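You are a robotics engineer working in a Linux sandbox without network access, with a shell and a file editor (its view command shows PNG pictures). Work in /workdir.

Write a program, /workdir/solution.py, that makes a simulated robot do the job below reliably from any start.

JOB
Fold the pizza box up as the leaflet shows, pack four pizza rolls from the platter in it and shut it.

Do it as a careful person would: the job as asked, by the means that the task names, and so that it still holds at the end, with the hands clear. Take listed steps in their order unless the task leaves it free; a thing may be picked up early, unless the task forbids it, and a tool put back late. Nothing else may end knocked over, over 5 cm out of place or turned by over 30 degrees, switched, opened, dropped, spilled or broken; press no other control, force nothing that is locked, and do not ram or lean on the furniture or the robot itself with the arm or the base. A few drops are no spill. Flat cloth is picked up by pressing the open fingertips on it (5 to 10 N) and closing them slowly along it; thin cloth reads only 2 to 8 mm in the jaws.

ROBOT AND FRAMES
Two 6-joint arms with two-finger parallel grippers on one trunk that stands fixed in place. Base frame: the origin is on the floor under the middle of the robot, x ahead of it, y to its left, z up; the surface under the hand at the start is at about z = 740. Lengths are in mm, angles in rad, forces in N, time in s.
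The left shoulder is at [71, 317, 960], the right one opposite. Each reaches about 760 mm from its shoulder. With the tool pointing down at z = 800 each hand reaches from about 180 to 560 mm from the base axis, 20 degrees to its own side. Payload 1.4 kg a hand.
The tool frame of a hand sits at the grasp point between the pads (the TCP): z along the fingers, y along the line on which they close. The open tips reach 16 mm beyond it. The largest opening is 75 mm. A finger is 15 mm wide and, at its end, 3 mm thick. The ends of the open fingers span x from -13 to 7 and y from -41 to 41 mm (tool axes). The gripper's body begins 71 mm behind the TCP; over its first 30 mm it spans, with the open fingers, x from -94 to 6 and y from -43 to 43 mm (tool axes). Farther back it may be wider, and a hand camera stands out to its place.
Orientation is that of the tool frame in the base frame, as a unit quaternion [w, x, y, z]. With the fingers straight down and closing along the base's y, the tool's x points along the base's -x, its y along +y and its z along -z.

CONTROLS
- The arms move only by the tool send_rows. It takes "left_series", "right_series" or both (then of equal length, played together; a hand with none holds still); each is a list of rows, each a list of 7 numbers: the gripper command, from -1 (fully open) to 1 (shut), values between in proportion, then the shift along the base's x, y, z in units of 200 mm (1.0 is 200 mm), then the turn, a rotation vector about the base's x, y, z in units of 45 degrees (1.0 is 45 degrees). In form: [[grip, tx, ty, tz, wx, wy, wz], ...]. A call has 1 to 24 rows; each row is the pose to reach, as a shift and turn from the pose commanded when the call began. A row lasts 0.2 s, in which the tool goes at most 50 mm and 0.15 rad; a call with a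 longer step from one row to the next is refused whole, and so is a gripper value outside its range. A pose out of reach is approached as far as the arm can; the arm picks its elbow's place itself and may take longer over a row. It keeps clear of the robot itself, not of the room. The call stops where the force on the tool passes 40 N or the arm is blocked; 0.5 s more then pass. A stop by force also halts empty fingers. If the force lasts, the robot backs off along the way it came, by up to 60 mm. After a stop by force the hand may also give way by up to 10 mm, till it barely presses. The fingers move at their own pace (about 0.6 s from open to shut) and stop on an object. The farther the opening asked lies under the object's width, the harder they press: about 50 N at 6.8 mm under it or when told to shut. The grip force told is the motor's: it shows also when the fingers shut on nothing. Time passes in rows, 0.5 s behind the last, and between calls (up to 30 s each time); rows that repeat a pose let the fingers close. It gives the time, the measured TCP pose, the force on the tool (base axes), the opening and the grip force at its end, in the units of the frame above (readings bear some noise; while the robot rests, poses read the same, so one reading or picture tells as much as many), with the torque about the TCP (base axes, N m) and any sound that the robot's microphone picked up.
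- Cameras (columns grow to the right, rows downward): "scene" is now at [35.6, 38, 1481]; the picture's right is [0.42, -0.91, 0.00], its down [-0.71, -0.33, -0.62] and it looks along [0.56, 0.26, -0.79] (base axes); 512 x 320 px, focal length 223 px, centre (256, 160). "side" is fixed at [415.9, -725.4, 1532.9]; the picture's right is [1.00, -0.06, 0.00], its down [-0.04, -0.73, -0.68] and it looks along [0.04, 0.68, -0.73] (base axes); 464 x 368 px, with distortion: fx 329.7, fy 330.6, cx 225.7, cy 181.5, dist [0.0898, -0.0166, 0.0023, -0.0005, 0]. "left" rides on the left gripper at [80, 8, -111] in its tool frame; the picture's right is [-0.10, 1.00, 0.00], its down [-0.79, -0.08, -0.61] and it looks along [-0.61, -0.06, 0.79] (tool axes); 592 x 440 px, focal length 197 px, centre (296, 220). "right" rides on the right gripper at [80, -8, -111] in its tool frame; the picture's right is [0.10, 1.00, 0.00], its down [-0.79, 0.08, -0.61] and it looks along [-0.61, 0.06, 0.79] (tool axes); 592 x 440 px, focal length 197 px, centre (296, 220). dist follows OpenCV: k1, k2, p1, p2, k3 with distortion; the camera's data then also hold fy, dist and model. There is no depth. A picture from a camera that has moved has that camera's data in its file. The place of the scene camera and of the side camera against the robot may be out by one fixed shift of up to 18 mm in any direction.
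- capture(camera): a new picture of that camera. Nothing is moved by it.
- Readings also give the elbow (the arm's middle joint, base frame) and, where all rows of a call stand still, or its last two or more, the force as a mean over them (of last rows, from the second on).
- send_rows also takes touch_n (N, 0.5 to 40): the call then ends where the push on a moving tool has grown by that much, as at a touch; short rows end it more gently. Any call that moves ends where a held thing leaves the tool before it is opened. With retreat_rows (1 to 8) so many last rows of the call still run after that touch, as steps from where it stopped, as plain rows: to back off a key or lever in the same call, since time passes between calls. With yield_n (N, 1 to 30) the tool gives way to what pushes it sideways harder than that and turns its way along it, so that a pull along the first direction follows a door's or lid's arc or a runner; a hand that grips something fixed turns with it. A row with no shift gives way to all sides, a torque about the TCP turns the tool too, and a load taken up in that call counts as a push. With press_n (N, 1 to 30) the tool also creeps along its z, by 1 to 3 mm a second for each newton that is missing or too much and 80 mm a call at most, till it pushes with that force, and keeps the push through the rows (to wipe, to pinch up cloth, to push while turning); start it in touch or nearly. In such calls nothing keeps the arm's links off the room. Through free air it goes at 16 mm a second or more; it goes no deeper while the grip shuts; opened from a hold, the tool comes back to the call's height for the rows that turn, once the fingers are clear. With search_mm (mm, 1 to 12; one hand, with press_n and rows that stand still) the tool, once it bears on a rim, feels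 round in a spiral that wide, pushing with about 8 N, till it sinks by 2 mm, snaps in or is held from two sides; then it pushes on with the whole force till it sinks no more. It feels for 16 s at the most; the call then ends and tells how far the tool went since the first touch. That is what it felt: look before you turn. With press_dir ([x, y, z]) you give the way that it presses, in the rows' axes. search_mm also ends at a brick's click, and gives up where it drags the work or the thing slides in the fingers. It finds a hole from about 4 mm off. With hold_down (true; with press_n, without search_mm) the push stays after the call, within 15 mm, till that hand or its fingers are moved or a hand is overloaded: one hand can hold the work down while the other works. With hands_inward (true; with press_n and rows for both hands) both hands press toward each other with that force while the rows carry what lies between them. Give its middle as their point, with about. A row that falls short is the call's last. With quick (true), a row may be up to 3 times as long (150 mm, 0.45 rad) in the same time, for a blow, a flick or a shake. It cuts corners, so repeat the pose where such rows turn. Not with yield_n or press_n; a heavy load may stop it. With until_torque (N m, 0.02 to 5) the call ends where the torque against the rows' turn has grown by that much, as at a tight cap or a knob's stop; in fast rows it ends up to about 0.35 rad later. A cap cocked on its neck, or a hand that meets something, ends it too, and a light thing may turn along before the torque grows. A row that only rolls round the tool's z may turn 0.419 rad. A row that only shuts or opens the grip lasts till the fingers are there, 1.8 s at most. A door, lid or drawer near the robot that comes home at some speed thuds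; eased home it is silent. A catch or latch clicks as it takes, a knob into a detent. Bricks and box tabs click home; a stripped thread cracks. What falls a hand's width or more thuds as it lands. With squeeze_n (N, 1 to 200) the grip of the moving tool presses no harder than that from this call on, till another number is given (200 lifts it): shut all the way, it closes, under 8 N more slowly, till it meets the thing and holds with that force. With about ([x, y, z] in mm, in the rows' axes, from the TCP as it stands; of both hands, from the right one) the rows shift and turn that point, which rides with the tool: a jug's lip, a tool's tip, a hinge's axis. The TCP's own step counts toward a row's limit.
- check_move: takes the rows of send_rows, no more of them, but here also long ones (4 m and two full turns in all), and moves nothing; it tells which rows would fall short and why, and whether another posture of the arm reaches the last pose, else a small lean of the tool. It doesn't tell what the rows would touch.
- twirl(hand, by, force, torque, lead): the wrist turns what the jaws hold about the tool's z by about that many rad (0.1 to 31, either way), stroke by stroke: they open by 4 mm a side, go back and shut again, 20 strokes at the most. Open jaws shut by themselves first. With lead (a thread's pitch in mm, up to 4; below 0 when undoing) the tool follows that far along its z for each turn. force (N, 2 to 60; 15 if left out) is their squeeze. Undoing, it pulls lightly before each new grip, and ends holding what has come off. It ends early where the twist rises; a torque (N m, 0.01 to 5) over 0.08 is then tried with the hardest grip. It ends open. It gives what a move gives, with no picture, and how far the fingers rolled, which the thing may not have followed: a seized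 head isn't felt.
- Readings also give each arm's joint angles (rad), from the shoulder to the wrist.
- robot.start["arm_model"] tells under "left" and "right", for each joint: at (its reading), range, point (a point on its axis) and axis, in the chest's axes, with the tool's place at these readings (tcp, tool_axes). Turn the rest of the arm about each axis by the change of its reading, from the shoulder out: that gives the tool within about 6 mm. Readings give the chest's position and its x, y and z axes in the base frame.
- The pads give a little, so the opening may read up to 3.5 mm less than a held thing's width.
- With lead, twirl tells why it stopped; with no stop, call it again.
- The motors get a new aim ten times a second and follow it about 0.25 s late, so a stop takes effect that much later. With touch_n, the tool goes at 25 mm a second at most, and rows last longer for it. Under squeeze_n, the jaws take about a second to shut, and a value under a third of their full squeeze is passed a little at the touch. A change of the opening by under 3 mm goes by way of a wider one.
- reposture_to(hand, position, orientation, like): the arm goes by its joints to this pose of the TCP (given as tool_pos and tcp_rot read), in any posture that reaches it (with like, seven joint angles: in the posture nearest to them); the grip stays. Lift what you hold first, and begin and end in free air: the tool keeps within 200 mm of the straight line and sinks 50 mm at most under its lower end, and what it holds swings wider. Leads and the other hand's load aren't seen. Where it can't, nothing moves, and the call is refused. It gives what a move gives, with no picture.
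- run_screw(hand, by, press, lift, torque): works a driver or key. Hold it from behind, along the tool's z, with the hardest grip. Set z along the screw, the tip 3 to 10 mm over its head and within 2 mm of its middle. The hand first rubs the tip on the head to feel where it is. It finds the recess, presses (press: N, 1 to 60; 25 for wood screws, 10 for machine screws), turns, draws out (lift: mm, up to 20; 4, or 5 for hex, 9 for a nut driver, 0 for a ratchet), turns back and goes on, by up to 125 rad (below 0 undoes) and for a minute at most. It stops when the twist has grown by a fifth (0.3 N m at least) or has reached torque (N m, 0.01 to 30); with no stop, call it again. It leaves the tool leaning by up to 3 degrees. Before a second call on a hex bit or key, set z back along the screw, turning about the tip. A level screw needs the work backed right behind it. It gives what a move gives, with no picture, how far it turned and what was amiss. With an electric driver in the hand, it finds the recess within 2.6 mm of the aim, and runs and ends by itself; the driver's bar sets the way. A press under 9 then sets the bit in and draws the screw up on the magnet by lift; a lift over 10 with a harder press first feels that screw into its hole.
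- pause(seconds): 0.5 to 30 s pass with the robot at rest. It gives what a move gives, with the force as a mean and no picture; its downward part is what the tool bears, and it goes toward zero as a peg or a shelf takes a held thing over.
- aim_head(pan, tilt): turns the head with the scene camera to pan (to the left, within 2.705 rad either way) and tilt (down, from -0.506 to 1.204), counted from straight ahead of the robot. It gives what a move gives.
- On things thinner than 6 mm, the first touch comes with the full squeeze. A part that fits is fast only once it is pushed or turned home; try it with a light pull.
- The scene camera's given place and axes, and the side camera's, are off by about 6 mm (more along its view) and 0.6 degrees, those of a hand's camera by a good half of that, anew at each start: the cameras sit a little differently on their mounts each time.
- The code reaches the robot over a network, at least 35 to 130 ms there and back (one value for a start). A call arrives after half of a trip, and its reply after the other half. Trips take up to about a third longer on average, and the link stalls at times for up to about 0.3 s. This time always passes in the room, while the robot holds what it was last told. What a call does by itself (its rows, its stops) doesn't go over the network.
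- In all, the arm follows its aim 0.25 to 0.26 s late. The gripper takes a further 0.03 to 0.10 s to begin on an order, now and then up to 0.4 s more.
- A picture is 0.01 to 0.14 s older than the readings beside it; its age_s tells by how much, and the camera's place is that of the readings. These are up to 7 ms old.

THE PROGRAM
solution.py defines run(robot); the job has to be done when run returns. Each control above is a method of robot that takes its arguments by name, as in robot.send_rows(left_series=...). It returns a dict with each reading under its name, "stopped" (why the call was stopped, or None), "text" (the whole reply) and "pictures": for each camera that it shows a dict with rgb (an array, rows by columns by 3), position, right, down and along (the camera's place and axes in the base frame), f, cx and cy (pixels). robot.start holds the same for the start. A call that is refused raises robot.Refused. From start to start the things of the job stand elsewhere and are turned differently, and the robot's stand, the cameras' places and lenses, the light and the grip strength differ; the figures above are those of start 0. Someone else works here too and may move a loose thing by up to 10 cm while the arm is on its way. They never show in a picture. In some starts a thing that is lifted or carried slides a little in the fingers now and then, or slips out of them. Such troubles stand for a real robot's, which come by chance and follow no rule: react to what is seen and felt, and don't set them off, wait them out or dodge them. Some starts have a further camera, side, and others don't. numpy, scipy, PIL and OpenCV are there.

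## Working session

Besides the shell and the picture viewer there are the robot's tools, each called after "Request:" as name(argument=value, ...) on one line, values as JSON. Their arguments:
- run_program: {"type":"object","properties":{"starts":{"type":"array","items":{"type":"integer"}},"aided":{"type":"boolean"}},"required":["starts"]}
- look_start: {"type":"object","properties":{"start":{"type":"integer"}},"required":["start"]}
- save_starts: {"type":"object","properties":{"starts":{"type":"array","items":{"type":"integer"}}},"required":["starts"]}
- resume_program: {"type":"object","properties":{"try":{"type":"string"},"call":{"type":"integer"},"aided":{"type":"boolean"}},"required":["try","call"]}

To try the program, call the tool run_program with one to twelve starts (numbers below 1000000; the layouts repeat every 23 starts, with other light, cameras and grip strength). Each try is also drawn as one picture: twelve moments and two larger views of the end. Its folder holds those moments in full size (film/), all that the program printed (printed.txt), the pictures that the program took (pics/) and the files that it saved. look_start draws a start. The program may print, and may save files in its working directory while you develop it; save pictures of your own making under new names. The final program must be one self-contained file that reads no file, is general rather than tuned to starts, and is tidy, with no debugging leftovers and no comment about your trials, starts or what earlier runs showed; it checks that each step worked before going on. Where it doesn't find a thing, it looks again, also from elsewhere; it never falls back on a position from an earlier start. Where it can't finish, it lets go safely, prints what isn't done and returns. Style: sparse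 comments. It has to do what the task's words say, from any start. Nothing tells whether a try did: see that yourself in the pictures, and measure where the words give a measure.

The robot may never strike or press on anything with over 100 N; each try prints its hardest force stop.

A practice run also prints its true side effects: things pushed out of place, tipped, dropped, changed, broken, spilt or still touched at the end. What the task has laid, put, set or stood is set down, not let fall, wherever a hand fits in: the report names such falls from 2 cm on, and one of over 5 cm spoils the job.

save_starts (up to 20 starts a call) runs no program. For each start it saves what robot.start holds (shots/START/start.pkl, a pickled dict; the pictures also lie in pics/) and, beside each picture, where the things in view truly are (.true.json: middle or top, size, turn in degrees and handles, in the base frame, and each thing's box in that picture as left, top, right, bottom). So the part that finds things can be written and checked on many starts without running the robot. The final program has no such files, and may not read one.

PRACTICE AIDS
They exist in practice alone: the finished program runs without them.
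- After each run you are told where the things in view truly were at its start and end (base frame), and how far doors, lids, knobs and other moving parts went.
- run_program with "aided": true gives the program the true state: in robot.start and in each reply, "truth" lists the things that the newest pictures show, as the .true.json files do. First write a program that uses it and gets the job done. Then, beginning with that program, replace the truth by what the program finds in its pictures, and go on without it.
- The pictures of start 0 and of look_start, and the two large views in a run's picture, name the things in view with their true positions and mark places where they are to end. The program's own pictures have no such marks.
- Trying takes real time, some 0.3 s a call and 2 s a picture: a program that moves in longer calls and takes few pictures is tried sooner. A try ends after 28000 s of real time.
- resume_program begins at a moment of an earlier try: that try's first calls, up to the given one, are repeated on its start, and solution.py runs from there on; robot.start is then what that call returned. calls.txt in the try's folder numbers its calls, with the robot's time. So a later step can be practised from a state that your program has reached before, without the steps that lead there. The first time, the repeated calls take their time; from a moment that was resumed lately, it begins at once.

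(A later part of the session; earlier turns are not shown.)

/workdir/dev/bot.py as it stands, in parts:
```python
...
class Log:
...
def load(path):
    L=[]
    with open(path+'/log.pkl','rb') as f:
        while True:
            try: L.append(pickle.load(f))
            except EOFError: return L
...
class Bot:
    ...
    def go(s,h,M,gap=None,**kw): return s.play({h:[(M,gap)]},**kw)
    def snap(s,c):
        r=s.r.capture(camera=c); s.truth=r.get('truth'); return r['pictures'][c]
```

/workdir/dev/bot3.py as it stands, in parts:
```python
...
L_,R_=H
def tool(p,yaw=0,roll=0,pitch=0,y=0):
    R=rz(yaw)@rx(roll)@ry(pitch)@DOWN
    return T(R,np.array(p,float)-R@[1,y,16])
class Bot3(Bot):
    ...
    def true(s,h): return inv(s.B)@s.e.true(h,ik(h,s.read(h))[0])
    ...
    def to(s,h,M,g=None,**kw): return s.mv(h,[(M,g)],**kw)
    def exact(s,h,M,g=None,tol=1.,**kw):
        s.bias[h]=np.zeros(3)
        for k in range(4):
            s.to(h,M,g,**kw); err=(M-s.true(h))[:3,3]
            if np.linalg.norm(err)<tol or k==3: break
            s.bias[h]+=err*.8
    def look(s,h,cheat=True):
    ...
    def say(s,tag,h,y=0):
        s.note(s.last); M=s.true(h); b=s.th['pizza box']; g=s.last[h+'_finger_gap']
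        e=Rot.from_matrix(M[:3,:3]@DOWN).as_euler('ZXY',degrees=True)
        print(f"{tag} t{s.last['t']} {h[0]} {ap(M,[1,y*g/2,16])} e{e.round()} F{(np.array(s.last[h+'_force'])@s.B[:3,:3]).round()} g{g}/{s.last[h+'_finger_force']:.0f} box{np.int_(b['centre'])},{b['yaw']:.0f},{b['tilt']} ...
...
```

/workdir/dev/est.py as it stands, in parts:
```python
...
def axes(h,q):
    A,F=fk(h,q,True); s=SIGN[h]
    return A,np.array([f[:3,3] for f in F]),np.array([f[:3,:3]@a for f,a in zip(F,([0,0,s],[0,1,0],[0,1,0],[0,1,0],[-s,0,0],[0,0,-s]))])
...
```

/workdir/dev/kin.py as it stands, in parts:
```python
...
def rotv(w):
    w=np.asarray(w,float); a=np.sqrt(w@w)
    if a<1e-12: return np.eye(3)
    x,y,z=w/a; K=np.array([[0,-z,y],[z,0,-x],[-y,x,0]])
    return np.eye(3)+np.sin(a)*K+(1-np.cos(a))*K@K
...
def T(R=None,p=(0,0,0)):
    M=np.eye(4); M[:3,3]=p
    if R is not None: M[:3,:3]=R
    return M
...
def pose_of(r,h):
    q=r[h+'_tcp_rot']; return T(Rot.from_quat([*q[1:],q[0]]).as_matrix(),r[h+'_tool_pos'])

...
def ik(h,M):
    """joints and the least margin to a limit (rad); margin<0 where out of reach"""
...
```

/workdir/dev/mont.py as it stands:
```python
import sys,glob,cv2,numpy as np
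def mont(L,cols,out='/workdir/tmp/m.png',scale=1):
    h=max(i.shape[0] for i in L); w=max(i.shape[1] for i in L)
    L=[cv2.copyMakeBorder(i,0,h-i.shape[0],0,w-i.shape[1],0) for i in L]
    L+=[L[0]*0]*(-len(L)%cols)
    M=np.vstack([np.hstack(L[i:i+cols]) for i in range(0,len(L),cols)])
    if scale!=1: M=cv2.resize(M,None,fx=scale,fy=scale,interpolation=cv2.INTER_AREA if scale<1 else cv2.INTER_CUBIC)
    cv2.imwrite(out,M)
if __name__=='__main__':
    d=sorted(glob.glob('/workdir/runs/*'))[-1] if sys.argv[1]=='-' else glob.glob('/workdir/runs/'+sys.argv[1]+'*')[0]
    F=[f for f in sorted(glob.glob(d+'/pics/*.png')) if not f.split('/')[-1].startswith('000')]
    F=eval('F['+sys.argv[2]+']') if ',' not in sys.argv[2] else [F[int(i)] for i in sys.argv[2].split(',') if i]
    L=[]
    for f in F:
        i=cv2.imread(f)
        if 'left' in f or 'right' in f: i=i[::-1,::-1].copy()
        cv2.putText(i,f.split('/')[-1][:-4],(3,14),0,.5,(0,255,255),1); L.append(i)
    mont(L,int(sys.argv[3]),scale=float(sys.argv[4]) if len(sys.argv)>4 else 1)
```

Request:
run_program(starts=[0], aided=true)

```text
start 0: the program ran to its end; ended at 39 s after 32 calls; force stops 0; side effects: pizza box is still touched; picture: runs/008_start0/film.png
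truly, at the start (base frame, mm): pizza box middle [451.0, -81.0, 741.0], turned -172.0 degrees; pizza roll middle [540.0, 298.0, 754.0], turned 57.0 degrees; pizza box inside top [451.0, -82.0, 743.0], turned -172.0 degrees; pizza roll middle [577.0, 384.0, 754.0], turned -143.0 degrees; pizza roll middle [461.0, 332.0, 754.0], turned -23.0 degrees; pizza roll middle [498.0, 418.0, 754.0], turned 137.0 degrees; pizza box right front ear middle [320.0, 26.0, 741.0], turned to -0.0 degrees (shut 90.0, open 0.0); pizza box right side middle [336.0, -96.0, 741.0], turned to 0.0 degrees (shut 90.0, open 0.0); pizza box front wall middle [435.0, 39.0, 741.0], turned to -0.0 degrees (shut 90.0, open 0.0); pizza box wall top middle [432.0, 66.0, 741.0], turned to -0.0 degrees (shut 90.0, open 0.0); pizza box inner wall middle [428.0, 93.0, 741.0], turned to 0.0 degrees (shut 90.0, open 0.0); pizza box right back ear middle [352.0, -215.0, 741.0], turned to 0.0 degrees (shut 90.0, open 0.0); pizza box back wall middle [467.0, -200.0, 741.0], turned to -0.0 degrees (shut 90.0, open 0.0); pizza box left front ear middle [550.0, 56.0, 741.0], turned to -0.0 degrees (shut 90.0, open 0.0); pizza box left side middle [566.0, -65.0, 741.0], turned to 0.0 degrees (shut 90.0, open 0.0); pizza box right lid wing middle [377.0, -332.0, 741.0], turned to 0.0 degrees (shut 90.0, open 0.0)
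truly, at the end (base frame, mm): pizza box middle [464.0, -75.0, 741.0], turned -174.0 degrees; pizza roll middle [540.0, 298.0, 754.0], turned 57.0 degrees; pizza box inside top [464.0, -77.0, 743.0], turned -174.0 degrees; pizza roll middle [577.0, 384.0, 754.0], turned -143.0 degrees; pizza roll middle [461.0, 332.0, 754.0], turned -23.0 degrees; pizza roll middle [498.0, 418.0, 754.0], turned 137.0 degrees; pizza box right side middle [349.0, -87.0, 742.0], turned to 0.6 degrees (shut 90.0, open 0.0); pizza box right front ear middle [337.0, 35.0, 742.0], turned to 0.5 degrees (shut 90.0, open 0.0); pizza box right back ear middle [361.0, -206.0, 742.0], turned to 0.4 degrees (shut 90.0, open 0.0); pizza box front wall middle [452.0, 45.0, 742.0], turned to 0.2 degrees (shut 90.0, open 0.0); pizza box back wall middle [476.0, -196.0, 741.0], turned to 0.0 degrees (shut 90.0, open 0.0); pizza box wall top middle [450.0, 72.0, 742.0], turned to -0.0 degrees (shut 90.0, open 0.0); pizza box inner wall middle [447.0, 99.0, 742.0], turned to -0.0 degrees (shut 90.0, open 0.0); pizza box left side middle [579.0, -64.0, 742.0], turned to 0.0 degrees (shut 90.0, open 0.0); pizza box right lid wing middle [382.0, -324.0, 742.0], turned to 0.0 degrees (shut 90.0, open 0.0); pizza box left front ear middle [567.0, 58.0, 742.0], turned to 0.1 degrees (shut 90.0, open 0.0)
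truly, parts that move: pizza box right front ear turns from 90 (shut) to 0 (open) degrees: -0 at the start, -0 to 0.5 on the way, 0.5 at the end; pizza box right side turns from 90 (shut) to 0 (open) degrees: 0 at the start, 0 to 0.6 on the way, 0.6 at the end; pizza box front wall turns from 90 (shut) to 0 (open) degrees: -0 at the start, -0 to 0.2 on the way, 0.2 at the end; pizza box wall top turns from 90 (shut) to 0 (open) degrees: -0 at the start, -0 to -0 on the way, -0 at the end; pizza box inner wall turns from 90 (shut) to 0 (open) degrees: 0 at the start, 0 to 0 on the way, -0 at the end; pizza box right back ear turns from 90 (shut) to 0 (open) degrees: 0 at the start, 0 to 0.4 on the way, 0.4 at the end; pizza box back wall turns from 90 (shut) to 0 (open) degrees: -0 at the start, -0 to -0 on the way, 0 at the end; pizza box left front ear turns from 90 (shut) to 0 (open) degrees: -0 at the start, -0 to 0.1 on the way, 0.1 at the end
```

```bash
cd /workdir; cat $(ls -d runs/* | tail -1)/out.txt; python3 dev/mont.py - 5:11 3 1
```

```text
look 1 right (347, 0.99, 3.5) [-11.9  -0.6   1.7]
look 2 right (240, 0.91, 1.5) [-2.9  0.1 -2.5]
look 3 right (234, 0.98, 2.1) [-1.6 -0.7  0.3]
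look 4 right (176, 0.98, 1.0) [-0.6 -0.1 -0.3]
hover t14.8 r [ 0.5 71.4  8.7] e[ 0. -3.  0.] F[0. 0. 1.] g75.0/0 box[451 -81 741],-172,0 
       outer [  0.5 146.3   5.3]
z4 t15.9 r [ 0.8 69.7  6. ] e[-0. -3. -0.] F[-1. -0.  2.] g75.0/0 box[451 -81 741],-172,0 
       outer [  0.9 144.6   2.3]
z1 t16.7 r [ 1.  69.8  5.8] e[-0. -3. -0.] F[-1.  1.  4.] g75.0/0 box[451 -81 741],-172,0 
       outer [  1.  144.7   2.1]
z-1 t17.6 r [ 1.1 69.9  5.6] e[-0. -3. -0.] F[0. 1. 5.] g75.0/0 box[451 -81 741],-172,0 
       outer [  1.1 144.8   1.9]
g70 t19.1 r [ 0.5 72.9  4.8] e[-0. -2.  0.] F[-1.  3.  4.] g69.8/0 box[451 -81 741],-172,0 
       outer [  0.6 142.7   2.1]
g66 t20.4 r [ 0.6 73.2  4.7] e[-0. -2.  0.] F[-0.  1.  3.] g65.9/1 box[451 -80 741],-172,0 
       outer [  0.7 139.    1.9]
a10 t22.2 r [ 1.2 74.3  4.8] e[0. 4. 1.] F[-2.  3.  4.] g63.2/0 box[451 -80 741],-172,0 
       outer [  1.2 137.3   9.3]
a25 t23.8 r [ 1.1 77.6  4.9] e[-0. 17.  0.] F[-3.  6.  4.] g57.1/0 box[450 -81 741],-172,0 
       outer [  1.1 132.3  21.3]
a45 t26.2 r [ 6.3 74.8  5.1] e[-1. 34. -0.] F[-4.  9.  4.] g51.0/0 box[455 -78 741],-173,0 
       outer [  6.8 116.9  33.8]
open t27.5 r [10.6 64.9  5.8] e[ 1. 34. -2.] F[-2.  3.  4.] g74.9/0 box[464 -75 741],-174,0 
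       outer [  9.8 126.9  47.7]
wait t33.2 r [10.2 64.7  5.7] e[ 1. 34. -2.] F[1. 1. 3.] g74.9/0 box[464 -75 741],-174,0 
       outer [  9.3 126.7  47.6]
wait t38.8 r [10.2 64.7  5.7] e[ 1. 34. -2.] F[0. 1. 2.] g74.9/0 box[464 -75 741],-174,0 
       outer [  9.3 126.7  47.6]
```

View /workdir/tmp/m.png

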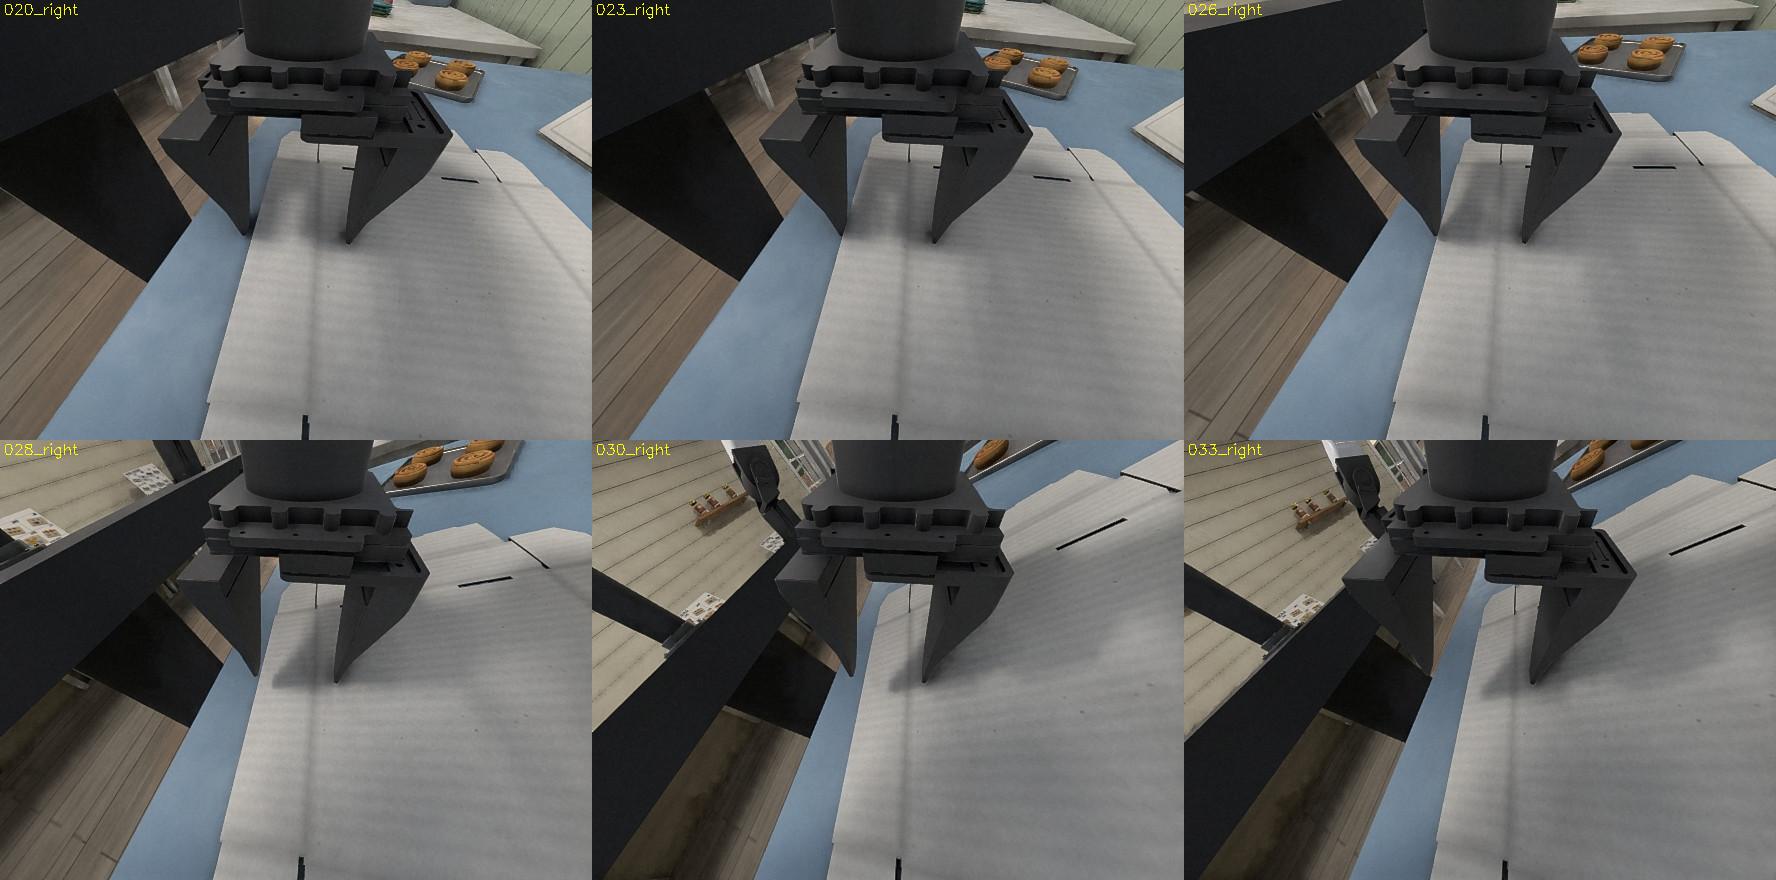

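```bash
cd /workdir; cat > dev/exp.py <<'E'
from bot3 import *
def run(robot):
    robot=Log(robot); b=Bot3(robot)
    b.go('right',T(DOWN,[350,-350,950])); robot.aim_head(pan=-0.1,tilt=1.05); b.snap('scene')
    b.to(R_,tool([-60,0,110],-30),75); b.look(R_)
    b.to(R_,tool([-120,60,70],-10,-25),75); b.look(R_)
    R=R_; X=0
    f=lambda y,z,roll,g:(tool([X,y,z],0,roll,0,-g/2),g)
    b.to(R,*f(71,50,-2.5,75)); b.look(R)
    b.exact(R,*f(71,10,-3.5,75)); b.look(R); b.exact(R,*f(71,9,-3.5,75))
    def st(tag):
        b.say(tag,R,-1); print('       outer',ap(b.true(R),[1,b.last['right_finger_gap']/2,16]),b.last['right_finger_force'])
    st('hover')
    for z in (2,-3):
        b.to(R,*f(71,z,-3.5,75),step=10); st(f'z{z}')
    for y,g in ((71,68),(74,64),(77,60)):
        b.to(R,*f(y,-3,-3.5,g),step=10); st(f'g{g}')
    b.snap(R)
    for a,d in ((8,10),(20,6),(35,3)):
        e=np.array([d+48.4*np.cos(rad(a)),48.4*np.sin(rad(a))]); g=np.hypot(*e)-2; ro=np.degrees(np.arctan2(e[1]-4,e[0]))
        b.to(R,*f(91.6-d,-3,ro,g),step=10,turn=.06); st(f'a{a}'); b.snap(R)
    b.to(R,*f(80,15,ro,75),step=10); st('open'); b.snap(R)
    for k in range(2):
        b.last=robot.pause(seconds=5); st('wait')
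    b.snap('scene')
E
```

```text
(no output)
```

Request:
run_program(starts=[0], aided=true)

```text
start 0: the program ran to its end; ended at 39 s after 30 calls; force stops 0; side effects: none; picture: runs/009_start0/film.png
truly, at the start (base frame, mm): pizza box middle [451.0, -81.0, 741.0], turned -172.0 degrees; pizza roll middle [540.0, 298.0, 754.0], turned 57.0 degrees; pizza box inside top [451.0, -82.0, 743.0], turned -172.0 degrees; pizza roll middle [577.0, 384.0, 754.0], turned -143.0 degrees; pizza roll middle [461.0, 332.0, 754.0], turned -23.0 degrees; pizza roll middle [498.0, 418.0, 754.0], turned 137.0 degrees; pizza box right front ear middle [320.0, 26.0, 741.0], turned to -0.0 degrees (shut 90.0, open 0.0); pizza box right side middle [336.0, -96.0, 741.0], turned to 0.0 degrees (shut 90.0, open 0.0); pizza box front wall middle [435.0, 39.0, 741.0], turned to -0.0 degrees (shut 90.0, open 0.0); pizza box wall top middle [432.0, 66.0, 741.0], turned to -0.0 degrees (shut 90.0, open 0.0); pizza box inner wall middle [428.0, 93.0, 741.0], turned to 0.0 degrees (shut 90.0, open 0.0); pizza box right back ear middle [352.0, -215.0, 741.0], turned to 0.0 degrees (shut 90.0, open 0.0); pizza box back wall middle [467.0, -200.0, 741.0], turned to -0.0 degrees (shut 90.0, open 0.0); pizza box left front ear middle [550.0, 56.0, 741.0], turned to -0.0 degrees (shut 90.0, open 0.0); pizza box left side middle [566.0, -65.0, 741.0], turned to 0.0 degrees (shut 90.0, open 0.0); pizza box right lid wing middle [377.0, -332.0, 741.0], turned to 0.0 degrees (shut 90.0, open 0.0)
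truly, at the end (base frame, mm): pizza box middle [453.0, -81.0, 741.0], turned -173.0 degrees; pizza roll middle [540.0, 298.0, 754.0], turned 57.0 degrees; pizza box inside top [453.0, -83.0, 743.0], turned -173.0 degrees; pizza roll middle [577.0, 384.0, 754.0], turned -143.0 degrees; pizza roll middle [461.0, 332.0, 754.0], turned -23.0 degrees; pizza roll middle [498.0, 418.0, 754.0], turned 137.0 degrees; pizza box right side middle [338.0, -96.0, 742.0], turned to 0.5 degrees (shut 90.0, open 0.0); pizza box right front ear middle [323.0, 25.0, 742.0], turned to 0.1 degrees (shut 90.0, open 0.0); pizza box right back ear middle [354.0, -215.0, 742.0], turned to 0.0 degrees (shut 90.0, open 0.0); pizza box front wall middle [437.0, 39.0, 742.0], turned to 0.0 degrees (shut 90.0, open 0.0); pizza box back wall middle [469.0, -201.0, 742.0], turned to 0.0 degrees (shut 90.0, open 0.0); pizza box wall top middle [434.0, 66.0, 742.0], turned to -0.0 degrees (shut 90.0, open 0.0); pizza box inner wall middle [430.0, 92.0, 742.0], turned to -0.0 degrees (shut 90.0, open 0.0); pizza box left side middle [568.0, -66.0, 741.0], turned to 0.0 degrees (shut 90.0, open 0.0); pizza box right lid wing middle [379.0, -332.0, 742.0], turned to 0.0 degrees (shut 90.0, open 0.0); pizza box left front ear middle [552.0, 55.0, 742.0], turned to 0.0 degrees (shut 90.0, open 0.0)
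truly, parts that move: pizza box right front ear turns from 90 (shut) to 0 (open) degrees: -0 at the start, -0 to 0.1 on the way, 0.1 at the end; pizza box right side turns from 90 (shut) to 0 (open) degrees: 0 at the start, 0 to 0.5 on the way, 0.5 at the end; pizza box front wall turns from 90 (shut) to 0 (open) degrees: -0 at the start, -0 to 0.1 on the way, 0 at the end; pizza box wall top turns from 90 (shut) to 0 (open) degrees: -0 at the start, -0 to -0 on the way, -0 at the end; pizza box inner wall turns from 90 (shut) to 0 (open) degrees: 0 at the start, 0 to 0 on the way, -0 at the end; pizza box right back ear turns from 90 (shut) to 0 (open) degrees: 0 at the start, 0 to 0 on the way, 0 at the end; pizza box back wall turns from 90 (shut) to 0 (open) degrees: -0 at the start, -0 to 0.1 on the way, 0 at the end; pizza box left front ear turns from 90 (shut) to 0 (open) degrees: -0 at the start, -0 to -0 on the way, 0 at the end
```

```bash
cd /workdir; cat $(ls -d runs/* | tail -1)/out.txt; python3 dev/mont.py - 5:11 3 1
```

```text
look 1 right (346, 0.98, 3.5) [-11.9  -0.7   1.8]
look 2 right (237, 0.9, 2.1) [-3.4  0.1 -2.3]
look 3 right (236, 0.96, 2.9) [-1.3 -0.9  0.3]
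look 4 right (175, 0.97, 0.6) [-0.3  0.1 -0.2]
hover t13.7 r [-0.5 71.1  9.7] e[ 0. -3.  0.] F[-2.  1.  0.] g75.0/0 box[451 -81 741],-172,0 
       outer [ -0.8 145.9   5.2] 0.1
z2 t14.5 r [-0.2 71.2  6.2] e[ 0. -3.  0.] F[-4.  4.  4.] g75.0/0 box[451 -81 741],-172,0 
       outer [ -0.6 146.1   1.8] 0.1
z-3 t15.3 r [-0.5 71.   6. ] e[ 0. -3.  0.] F[-1. -0.  6.] g75.0/0 box[451 -81 741],-172,0 
       outer [ -0.9 145.9   1.6] 0.1
g68 t16.7 r [-2.6 75.6  4.7] e[-0. -3.  1.] F[-1.  3.  6.] g68.2/0 box[451 -81 741],-172,0 
       outer [ -2.6 143.7   1.6] 0.4
g64 t18.1 r [-2.  77.4  4.6] e[ 0. -3.  1.] F[ 1. -0.  5.] g64.3/0 box[450 -81 741],-172,0 
       outer [ -2.2 141.6   1.7] 0.1
g60 t19.5 r [-1.7 79.   4.6] e[ 0. -3.  1.] F[ 0. -0.  4.] g60.6/2 box[450 -81 741],-172,0 
       outer [ -1.9 139.6   1.9] 1.7
a8 t21.2 r [-1.  80.4  4.5] e[-0.  2.  1.] F[0. 1. 4.] g56.3/0 box[453 -80 741],-173,0 
       outer [ -0.9 136.7   6.4] 0.1
a20 t23.3 r [-1.  84.2  4.7] e[-0. 13.  0.] F[-1.  2.  4.] g52.2/0 box[453 -81 741],-173,0 
       outer [ -0.8 135.   16.6] 0.1
a35 t25.6 r [-0.  87.   5.4] e[ 0. 29.  0.] F[-1.  1.  3.] g48.3/0 box[452 -81 741],-172,0 
       outer [ -0.  129.4  28.6] 0.0
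open t27.0 r [-1.1 84.3 13.5] e[-0. 30.  1.] F[ 1. -2. -2.] g75.0/0 box[453 -81 741],-173,0 
       outer [ -0.9 149.2  51.2] 0.1
wait t32.9 r [-1.2 84.4 13.4] e[-0. 30.  1.] F[ 1. -3. -1.] g75.0/0 box[453 -81 741],-173,0 
       outer [ -0.9 149.2  51.1] 0.0
wait t38.5 r [-1.2 84.3 13.5] e[-0. 30.  1.] F[ 1. -3. -1.] g75.0/0 box[453 -81 741],-173,0 
       outer [ -1.  149.1  51.2] 0.1
```

View /workdir/tmp/m.png

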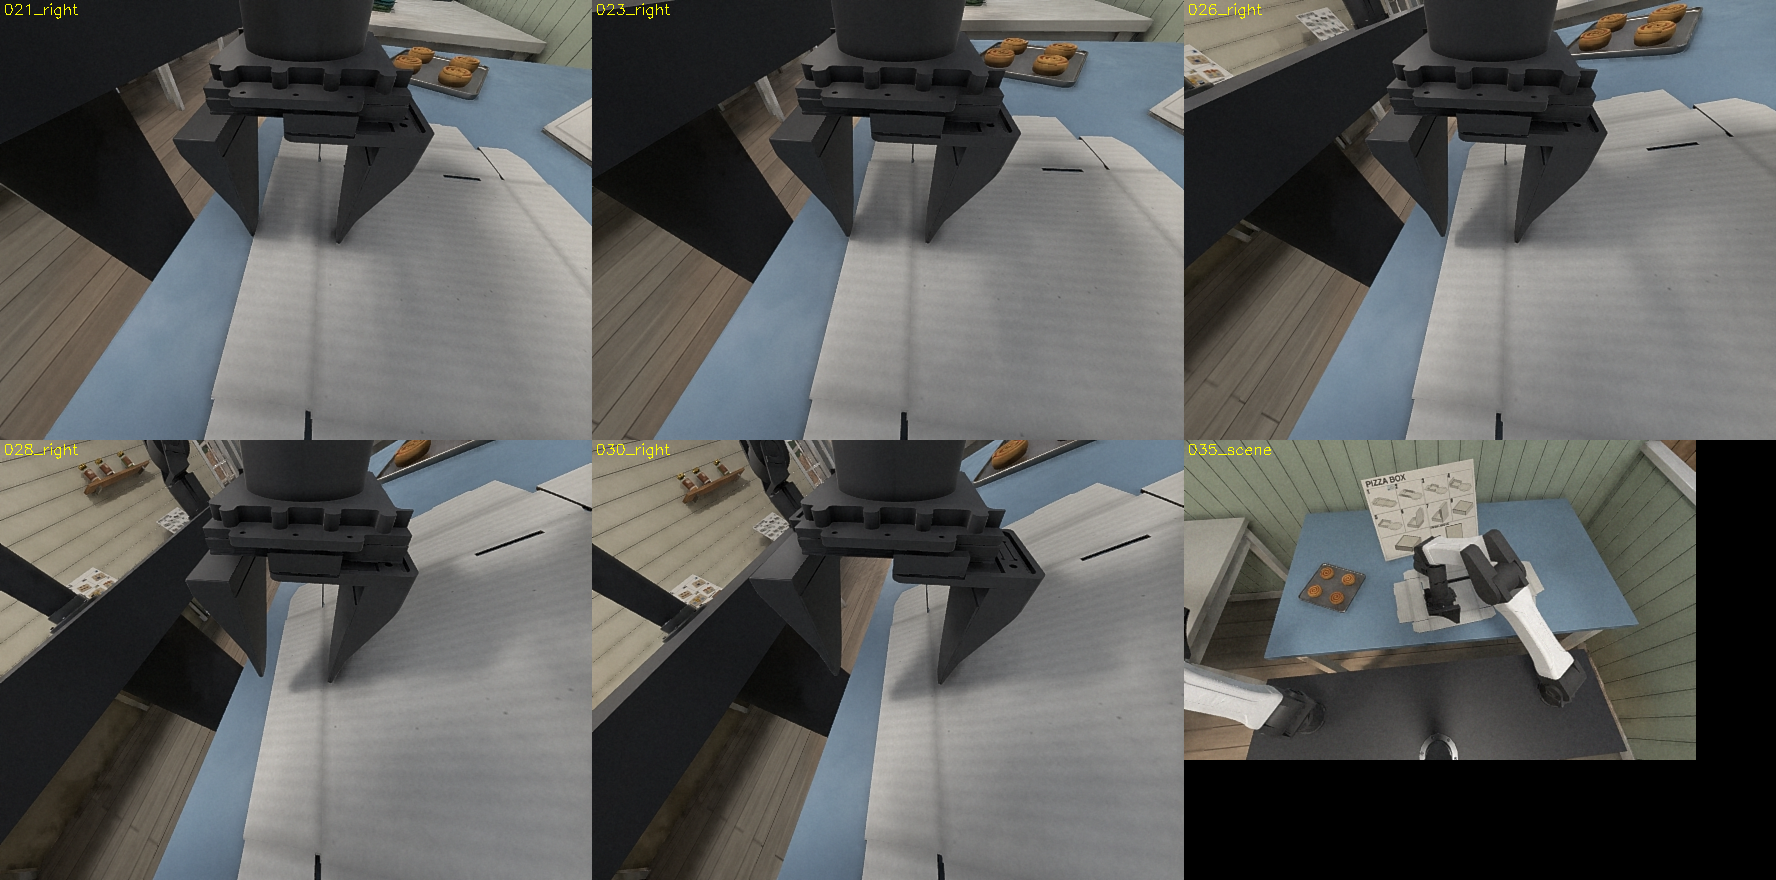

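```bash
cd /workdir; cat > tmp/stiff.py <<'E'
import sys; sys.path.insert(0,'/workdir/dev')
from bot import *; from est import axes
np.set_printoptions(precision=2,suppress=True,linewidth=200)
D={h:[] for h in H}
for run in ('005_start0','007_start0','008_start0','009_start0'):
    L=load('runs/'+run); cmd={h:pose_of(L[0][2],h) for h in H}
    for name,kw,r in L[1:]:
        if name!='send_rows': continue
        for h in H:
            if h+'_series' in kw:
                row=np.array(kw[h+'_series'][-1]); A=cmd[h]
                cmd[h]=T(rotv(row[4:]*np.pi/4)@A[:3,:3],A[:3,3]+row[1:4]*200)
                if r['stopped']: cmd[h]=pose_of(r,h); continue
                qc,m=ik(h,cmd[h]); q=ik(h,pose_of(r,h))[0]
                if m<0: continue
                A,pt,ax=axes(h,q); tau=-(np.cross(ax,(A[:3,3]-pt)/1000)@r[h+'_force']+ax@r[h+'_wrist_torque'])
                D[h].append(np.r_[qc-q,tau])
for h in H:
    d=np.array(D[h]); print(h,len(d))
    for j in range(6):
        k,c=np.polyfit(d[:,j],d[:,6+j],1); print(j,'K',round(k,1),'c',round(c,2),'res',np.std(d[:,6+j]-k*d[:,j]-c).round(3),'tau sd',d[:,6+j].std().round(2),'dq deg range',np.degrees(d[:,j]).min().round(2),np.degrees(d[:,j]).max().round(2))
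d=np.array(D['right'])[-26:]
for x in d: print(np.degrees(x[:6]),x[6:])
E
python3 tmp/stiff.py
```

```text
left 17
0 K 95.1 c 0.15 res 0.267 tau sd 0.3 dq deg range -0.22 0.09
1 K 97.8 c -0.88 res 0.749 tau sd 1.48 dq deg range -0.2 2.2
2 K 45.2 c -0.4 res 1.597 tau sd 1.63 dq deg range -0.85 0.97
3 K -17.0 c -1.07 res 1.087 tau sd 1.12 dq deg range -2.43 0.63
4 K 7.9 c 0.04 res 0.09 tau sd 0.09 dq deg range -0.41 0.04
5 K -15.3 c -0.06 res 0.032 tau sd 0.03 dq deg range -0.17 0.03
right 101
0 K 6.8 c -0.13 res 0.463 tau sd 0.48 dq deg range -6.18 0.41
1 K -0.6 c 0.21 res 0.702 tau sd 0.7 dq deg range -0.59 16.57
2 K 2.6 c -0.08 res 1.222 tau sd 1.24 dq deg range -25.29 0.91
3 K -0.9 c -0.15 res 0.856 tau sd 0.86 dq deg range -3.01 22.48
4 K -0.3 c 0.02 res 0.223 tau sd 0.22 dq deg range -10.63 0.56
5 K 1.3 c -0.01 res 0.149 tau sd 0.15 dq deg range -4.61 0.46
[ 0.06  0.04 -0.15  0.18 -0.12  0.06] [-0.2   0.33  0.2   0.03  0.08 -0.01]
[ 0.19  0.38 -0.07  0.1  -0.07  0.19] [ 0.21  0.48  0.13 -0.14 -0.09 -0.02]
[ 0.17  0.81  0.02 -0.42 -0.08  0.17] [-0.03  0.92 -0.01 -0.45 -0.02 -0.07]
[ 0.15  1.09  0.08 -0.75 -0.08  0.15] [-0.28  1.28  0.35 -0.39  0.05 -0.03]
[-0.11  0.74  0.48 -1.73 -0.16 -0.2 ] [-0.33  0.85 -0.31 -0.54  0.05 -0.09]
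[-0.08  0.86  0.21 -1.23 -0.24 -0.16] [-0.02  0.85  0.13 -0.3  -0.05 -0.08]
[-0.26  0.72  0.24 -0.63 -0.86 -0.24] [ 0.04  0.77 -0.51 -0.78 -0.15 -0.17]
[-0.01  0.81  0.21 -0.26 -0.7  -0.2 ] [-0.15  0.02 -1.88 -1.73 -0.01 -0.34]
[-0.12  1.93 -0.43  2.38 -0.57 -1.74] [-0.63  0.52 -1.47 -1.61  0.12 -0.16]
[-0.09  0.91  0.91  2.61  0.06 -0.65] [ 0.1   1.04 -0.28 -0.83 -0.06 -0.15]
[ 0.07 -0.16  0.38 -0.17 -0.34  0.3 ] [ 0.07 -0.91 -1.18 -0.28 -0.02  0.06]
[-0.18  0.31 -0.18 -0.02 -0.2  -0.45] [ 0.14 -1.19 -2.45 -1.88  0.15 -0.28]
[-0.23 -0.27  0.53 -0.51 -0.26 -0.37] [-0.24 -0.01  1.72  1.05  0.22  0.19]
[-0.    0.31  0.06 -0.17 -0.19  0.19] [ 0.23  0.05  0.98  0.8  -0.12  0.19]
[ 0.17  0.27  0.12 -0.18 -0.05  0.4 ] [ 0.19  0.6   1.    0.48 -0.18  0.14]
[ 0.23  0.23  0.09 -0.11 -0.06  0.46] [-0.02  0.3   1.23  0.8  -0.    0.18]
[-0.02  0.08  0.06 -0.23 -0.16  0.2 ] [ 0.37 -0.22 -0.73 -0.48 -0.17 -0.05]
[-0.08  0.56  0.3  -1.06 -0.17  0.23] [ 0.34  0.31 -1.51 -1.34 -0.19 -0.19]
[-0.01  1.33  0.44 -1.96 -0.16  0.3 ] [ 0.33  1.6   0.7  -0.26 -0.18  0.05]
[-0.2   1.22  0.25 -2.61 -0.13 -0.24] [-0.18  1.28 -0.27 -0.84 -0.01 -0.12]
[-0.1   1.03  0.58 -2.76 -0.01  0.02] [-0.17  1.67  1.   -0.07 -0.01  0.04]
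[-0.01  0.87  0.89 -2.9   0.    0.19] [-0.01  1.41  0.8  -0.05 -0.13  0.08]
[-0.19  1.12  0.01 -0.79 -0.86 -0.35] [-0.2   1.23  0.56 -0.08 -0.12 -0.03]
[-0.09  1.01  0.2  -0.95 -0.64 -0.28] [-0.13  0.87 -0.11 -0.57 -0.01 -0.11]
[-0.02  0.89  0.46 -1.06 -0.33 -0.04] [ 0.06  0.69 -0.17 -0.61 -0.05 -0.13]
[-0.15 -0.56  0.17 -0.75  0.1  -0.03] [ 0.07 -0.3   0.5   0.68 -0.02  0.1 ]
```

```bash
cd /workdir; sed -i "s/'005_start0',//" tmp/stiff.py; python3 tmp/stiff.py | head -14; python3 - <<'E'
import sys; sys.path.insert(0,'/workdir/dev')
from bot import *
L=load('runs/009_start0')
print([r for n,k,r in L if n=='send_rows'][-6]['text'])
print({k:v for k,v in L[0][2].items() if k not in('pictures','truth','text')}.keys())
print(L[0][2]['arm_model']['right'])
E
```

```text
left 7
0 K -42.6 c 0.06 res 0.199 tau sd 0.21 dq deg range -0.13 0.09
1 K 56.7 c -0.12 res 0.68 tau sd 1.01 dq deg range -0.2 2.12
2 K 179.1 c 0.59 res 0.734 tau sd 1.09 dq deg range -0.85 -0.03
3 K -18.4 c -0.54 res 0.741 tau sd 0.76 dq deg range -0.94 0.63
4 K 2.8 c -0.01 res 0.076 tau sd 0.08 dq deg range -0.41 0.04
5 K -19.4 c -0.06 res 0.018 tau sd 0.02 dq deg range -0.17 -0.06
right 68
0 K 0.6 c -0.06 res 0.263 tau sd 0.26 dq deg range -0.4 0.38
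1 K 29.8 c 0.08 res 0.589 tau sd 0.65 dq deg range -0.59 1.93
2 K 79.1 c -0.12 res 1.136 tau sd 1.25 dq deg range -1.1 0.91
3 K -8.7 c -0.19 res 0.895 tau sd 0.91 dq deg range -2.9 2.61
4 K 6.7 c 0.03 res 0.153 tau sd 0.16 dq deg range -0.86 0.56
5 K 8.1 c 0.0 res 0.147 tau sd 0.15 dq deg range -1.74 0.46
t: 18.1
left_tool_pos: [217.6, 610.7, 952.2]
left_tcp_rot: [-0.001, -0.001, 1.0, 0.005]
left_force: [-0.3, 0.6, 0.1]
left_wrist_torque: [-0.02, -0.02, -0.01]
left_finger_gap: 75.0
left_finger_force: 0.1
left_joint angles: [-0.991, 0.375, 0.0, 1.487, 1.272, 1.578, -0.99]
left_elbow: [124.0, 398.0, 1205.8]
right_tool_pos: [336.7, -73.7, 759.5]
right_tcp_rot: [-0.057, 0.759, -0.649, 0.008]
right_force: [0.2, 0.7, 5.3]
right_wrist_torque: [-0.08, 0.25, 0.02]
right_finger_gap: 64.3
right_finger_force: 0.1
right_joint angles: [0.787, 0.613, 0.0, 1.963, 0.449, 1.576, -0.939]
right_elbow: [181.1, -178.0, 1175.8]
right joints allow a turn about the tool's z of: [3.142, -1.047]
chest position: [-0.2, -0.0, 960.0]
chest axes: [[1.0, 0.0, 0.0001], [0.0, 1.0, 0.0], [-0.0001, 0.0, 1.0]]
head pan, tilt: [-0.099, 1.051]
dict_keys(['stopped', 't', 'left_tool_pos', 'left_tcp_rot', 'left_force', 'left_wrist_torque', 'left_finger_gap', 'left_finger_force', 'left_joint angles', 'left_elbow', 'right_tool_pos', 'right_tcp_rot', 'right_force', 'right_wrist_torque', 'right_finger_gap', 'right_finger_force', 'right_joint angles', 'right_elbow', 'chest position', 'chest axes', 'head pan, tilt', 'arm_model'])
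{'at': [0.84806, 0.45082, 0.0, 1.3837, 1.29905, 1.56975, 0.84596], 'range': [[-2.58309, 3.01942], [-1.53589, 2.05949], [0.0, 0.0], [0.03491, 3.05433], [-1.53589, 1.53589], [0.03491, 3.10669], [-2.05949, 2.05949]], 'point': [[60.0, -300.0, -40.9], [73.2, -285.0, 0.0], [73.2, -285.0, 0.0], [149.3, -198.7, 237.6], [316.1, -9.6, 231.7], [342.6, 20.5, 158.0], [316.6, -8.9, 122.4]], 'axis': [[0.0, 0.0, 1.0], [-0.75, 0.6614, 0.0], [0.0, 0.0, 0.0], [-0.75, 0.6614, 0.0], [-0.75, 0.6614, 0.0], [-0.6614, -0.75, -0.0081], [0.0046, 0.0067, -1.0]], 'slides': [False, False, False, False, False, False, False], 'tcp': [273.3, -8.1, -8.8], 'tool_axes': [[-1.0, -0.002, -0.0046], [-0.0021, 1.0, 0.0067], [0.0046, 0.0067, -1.0]]}
```

```bash
cd /workdir; cat > dev/exp.py <<'E'
from bot3 import *
def run(robot):
    robot=Log(robot); b=Bot3(robot)
    b.go('right',T(DOWN,[350,-350,950])); robot.aim_head(pan=-0.1,tilt=1.05); b.snap('scene')
    b.to(R_,tool([-60,0,110],-30),75); b.look(R_)
    b.to(R_,tool([-120,60,70],-10,-25),75); b.look(R_)
    R=R_; X=0
    f=lambda y,z,roll,g:(tool([X,y,z],0,roll,0,-g/2),g)
    def st(tag):
        b.say(tag,R,-1); print('       outer',ap(b.true(R),[1,b.last['right_finger_gap']/2,16]),b.last['right_finger_force'])
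    for zz,r0 in ((-16,-3.5),(-25,-5)):
        b.to(R,*f(71,50,-2.5,75)); b.look(R)
        b.exact(R,*f(69,10,r0,75)); b.look(R); b.exact(R,*f(69,9,r0,75))
        st('hover')
        for z in (2,zz):
            b.to(R,*f(69,z,r0,75),step=10); st(f'z{z}')
        for y,g in ((71,67),(74,62),(77,58)):
            b.to(R,*f(y,zz,r0,g),step=10); st(f'g{g}')
        b.snap(R)
        for ro,g in ((2,55),(7,52),(14,49)):
            b.to(R,*f(138-g,zz,ro,g),step=10,turn=.06); st(f'ro{ro}')
            if ro>5: b.snap(R)
        b.to(R,*f(80,15,ro,75),step=10); st('open')
E
```

```text
(no output)
```

Request:
run_program(starts=[0], aided=true)

```text
start 0: the program ran to its end; ended at 41 s after 43 calls; force stops 0; side effects: none; picture: runs/010_start0/film.png
truly, at the start (base frame, mm): pizza box middle [451.0, -81.0, 741.0], turned -172.0 degrees; pizza roll middle [540.0, 298.0, 754.0], turned 57.0 degrees; pizza box inside top [451.0, -82.0, 743.0], turned -172.0 degrees; pizza roll middle [577.0, 384.0, 754.0], turned -143.0 degrees; pizza roll middle [461.0, 332.0, 754.0], turned -23.0 degrees; pizza roll middle [498.0, 418.0, 754.0], turned 137.0 degrees; pizza box right front ear middle [320.0, 26.0, 741.0], turned to -0.0 degrees (shut 90.0, open 0.0); pizza box right side middle [336.0, -96.0, 741.0], turned to 0.0 degrees (shut 90.0, open 0.0); pizza box front wall middle [435.0, 39.0, 741.0], turned to -0.0 degrees (shut 90.0, open 0.0); pizza box wall top middle [432.0, 66.0, 741.0], turned to -0.0 degrees (shut 90.0, open 0.0); pizza box inner wall middle [428.0, 93.0, 741.0], turned to 0.0 degrees (shut 90.0, open 0.0); pizza box right back ear middle [352.0, -215.0, 741.0], turned to 0.0 degrees (shut 90.0, open 0.0);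 pizza box back wall middle [467.0, -200.0, 741.0], turned to -0.0 degrees (shut 90.0, open 0.0); pizza box left front ear middle [550.0, 56.0, 741.0], turned to -0.0 degrees (shut 90.0, open 0.0); pizza box left side middle [566.0, -65.0, 741.0], turned to 0.0 degrees (shut 90.0, open 0.0); pizza box right lid wing middle [377.0, -332.0, 741.0], turned to 0.0 degrees (shut 90.0, open 0.0)
truly, at the end (base frame, mm): pizza box middle [456.0, -80.0, 741.0], turned -173.0 degrees; pizza roll middle [540.0, 298.0, 754.0], turned 57.0 degrees; pizza box inside top [456.0, -82.0, 743.0], turned -173.0 degrees; pizza roll middle [577.0, 384.0, 754.0], turned -143.0 degrees; pizza roll middle [461.0, 332.0, 754.0], turned -23.0 degrees; pizza roll middle [498.0, 418.0, 754.0], turned 137.0 degrees; pizza box right side middle [341.0, -95.0, 743.0], turned to 2.7 degrees (shut 90.0, open 0.0); pizza box right front ear middle [327.0, 27.0, 743.0], turned to 0.1 degrees (shut 90.0, open 0.0); pizza box right back ear middle [356.0, -214.0, 743.0], turned to 0.2 degrees (shut 90.0, open 0.0); pizza box front wall middle [441.0, 39.0, 742.0], turned to 0.1 degrees (shut 90.0, open 0.0); pizza box back wall middle [471.0, -200.0, 741.0], turned to 0.0 degrees (shut 90.0, open 0.0); pizza box wall top middle [438.0, 67.0, 742.0], turned to -0.0 degrees (shut 90.0, open 0.0); pizza box inner wall middle [435.0, 93.0, 742.0], turned to -0.0 degrees (shut 90.0, open 0.0); pizza box left side middle [571.0, -66.0, 742.0], turned to 0.0 degrees (shut 90.0, open 0.0); pizza box right lid wing middle [380.0, -331.0, 742.0], turned to 0.0 degrees (shut 90.0, open 0.0); pizza box left front ear middle [556.0, 55.0, 742.0], turned to 0.1 degrees (shut 90.0, open 0.0)
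truly, parts that move: pizza box right front ear turns from 90 (shut) to 0 (open) degrees: -0 at the start, -0 to 0.1 on the way, 0.1 at the end; pizza box right side turns from 90 (shut) to 0 (open) degrees: 0 at the start, 0 to 18.8 on the way, 2.7 at the end; pizza box front wall turns from 90 (shut) to 0 (open) degrees: -0 at the start, -0 to 0.1 on the way, 0.1 at the end; pizza box wall top turns from 90 (shut) to 0 (open) degrees: -0 at the start, -0 to -0 on the way, -0 at the end; pizza box inner wall turns from 90 (shut) to 0 (open) degrees: 0 at the start, 0 to 0 on the way, -0 at the end; pizza box right back ear turns from 90 (shut) to 0 (open) degrees: 0 at the start, 0 to 0.2 on the way, 0.2 at the end; pizza box back wall turns from 90 (shut) to 0 (open) degrees: -0 at the start, -0 to 0.1 on the way, 0 at the end; pizza box left front ear turns from 90 (shut) to 0 (open) degrees: -0 at the start, -0 to 0.1 on the way, 0.1 at the end
```

```bash
cd /workdir; cat $(ls -d runs/* | tail -1)/out.txt; python3 dev/mont.py - 5,6,7,10,11,12 3 1
```

```text
look 1 right (346, 0.98, 3.5) [-11.9  -0.7   1.8]
look 2 right (236, 0.91, 1.9) [-3.2 -0.2 -2.3]
look 3 right (235, 0.96, 3.0) [-0.6 -0.7  0.2]
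look 4 right (173, 0.96, 1.0) [-0.5 -0.3  0. ]
hover t14.7 r [-0.2 69.3  9.8] e[ 0. -4.  0.] F[-3.  3.  2.] g75.0/0 box[451 -81 741],-172,0 
       outer [ -0.2 144.1   5. ] 0.1
z2 t15.5 r [-0.6 69.1  6.8] e[-0. -4.  0.] F[-2.  1.  4.] g75.0/0 box[451 -81 741],-172,0 
       outer [ -0.5 143.9   2.1] 0.1
z-16 t16.6 r [-0.9 69.1  5.2] e[-0. -4.  0.] F[-3.  4. 14.] g75.0/0 box[451 -81 741],-172,0 
       outer [ -0.8 144.    0.6] 0.1
g67 t17.9 r [-1.7 75.5  3.7] e[-0. -3.  1.] F[-1.  4. 15.] g67.0/0 box[451 -81 741],-172,0 
       outer [ -1.5 142.4   0.6] 0.1
g62 t18.9 r [-1.7 77.2  3.7] e[-0. -3.  1.] F[ 1.  4. 13.] g62.6/3 box[450 -81 741],-172,0 
       outer [ -1.7 139.7   0.9] 3.1
g58 t20.2 r [-1.6 79.7  3.6] e[-0. -3.  1.] F[ 1.  1. 13.] g58.6/5 box[451 -80 741],-172,0 
       outer [ -1.4 138.2   0.8] 5.3
ro2 t21.4 r [-0.6 80.1  3.2] e[0. 1. 1.] F[-4.  8. 13.] g55.4/4 box[454 -80 741],-173,0 nS=3
       outer [ -0.6 135.5   3.9] 3.6
ro7 t22.9 r [ 0.1 80.3  3.2] e[-0.  5.  1.] F[-1.  3. 10.] g51.4/0 box[454 -80 741],-173,0 nS=1
       outer [  0.2 131.5   7.9] 0.0
ro14 t24.3 r [ 0.1 81.5  3.5] e[-0. 12.  1.] F[-1.  2.  8.] g49.1/0 box[454 -80 741],-173,0 nS=1
       outer [  0.3 129.6  13.6] 0.1
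open t26.0 r [-2.2 81.4 13.3] e[-0. 14.  1.] F[-0.  2. -1.] g74.6/0 box[455 -80 741],-173,0 nS=1
       outer [ -1.9 153.7  31.6] 0.0
look 5 right (225, 0.97, 1.6) [ 1.5  0.9 -0.4]
look 6 right (179, 0.97, 1.0) [ 0.1 -0.8 -0. ]
hover t29.7 r [ 0.3 69.   9.9] e[-0. -5. -0.] F[ 0. -1.  0.] g74.6/0 box[455 -80 741],-173,0 nS=1
       outer [  0.5 143.3   3. ] 0.1
z2 t30.5 r [ 0.4 68.6  8.4] e[-0. -5. -0.] F[-1.  2.  5.] g74.7/0 box[455 -80 741],-173,0 nS=1
       outer [  0.5 143.    1.5] 0.4
z-25 t31.8 r [-0.  68.6  5.9] e[-0. -5.  0.] F[-3.  4. 23.] g74.7/0 box[455 -80 741],-173,0 nS=1
       outer [  0.3 143.1  -0.6] 0.4
g67 t32.6 r [-0.5 75.6  4.2] e[ 0. -4.  1.] F[-1.  5. 20.] g66.9/0 box[455 -80 741],-173,0 nS=1
       outer [ -0.7 142.4  -0.5] 0.4
g62 t33.6 r [-0.8 80.   3.3] e[ 0. -3.  1.] F[ 1.  2. 20.] g62.1/1 box[455 -80 741],-173,0 nS=1
       outer [ -0.9 142.   -0.2] 1.2
g58 t35.0 r [-1.1 83.9  2.8] e[ 0. -3.  1.] F[ 1.  2. 20.] g58.1/1 box[454 -80 742],-173,0 nS=1
       outer [ -1.2 141.9  -0.4] 0.9
ro2 t36.3 r [-0.2 81.8  2. ] e[0. 1. 2.] F[-1.  7. 16.] g57.4/13 box[454 -80 741],-173,0 nS=5
       outer [ -0.5 139.2   3.1] 13.4
ro7 t37.4 r [ 0.1 84.1  2.2] e[0. 6. 2.] F[-1.  5. 14.] g54.1/11 box[455 -80 741],-173,0 nS=11
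       outer [ -0.  137.9   8.2] 11.4
ro14 t38.7 r [ 0.1 85.3  2.1] e[ 0. 13.  1.] F[-3.  7. 14.] g52.0/10 box[455 -80 741],-173,0 nS=19
       outer [  0.1 135.9  14. ] 9.9
open t40.5 r [-1.  83.2 14.4] e[-0. 14.  0.] F[ 1. -1. -3.] g75.0/0 box[456 -80 741],-173,0 nS=3
       outer [ -0.7 155.8  33. ] 0.0
```

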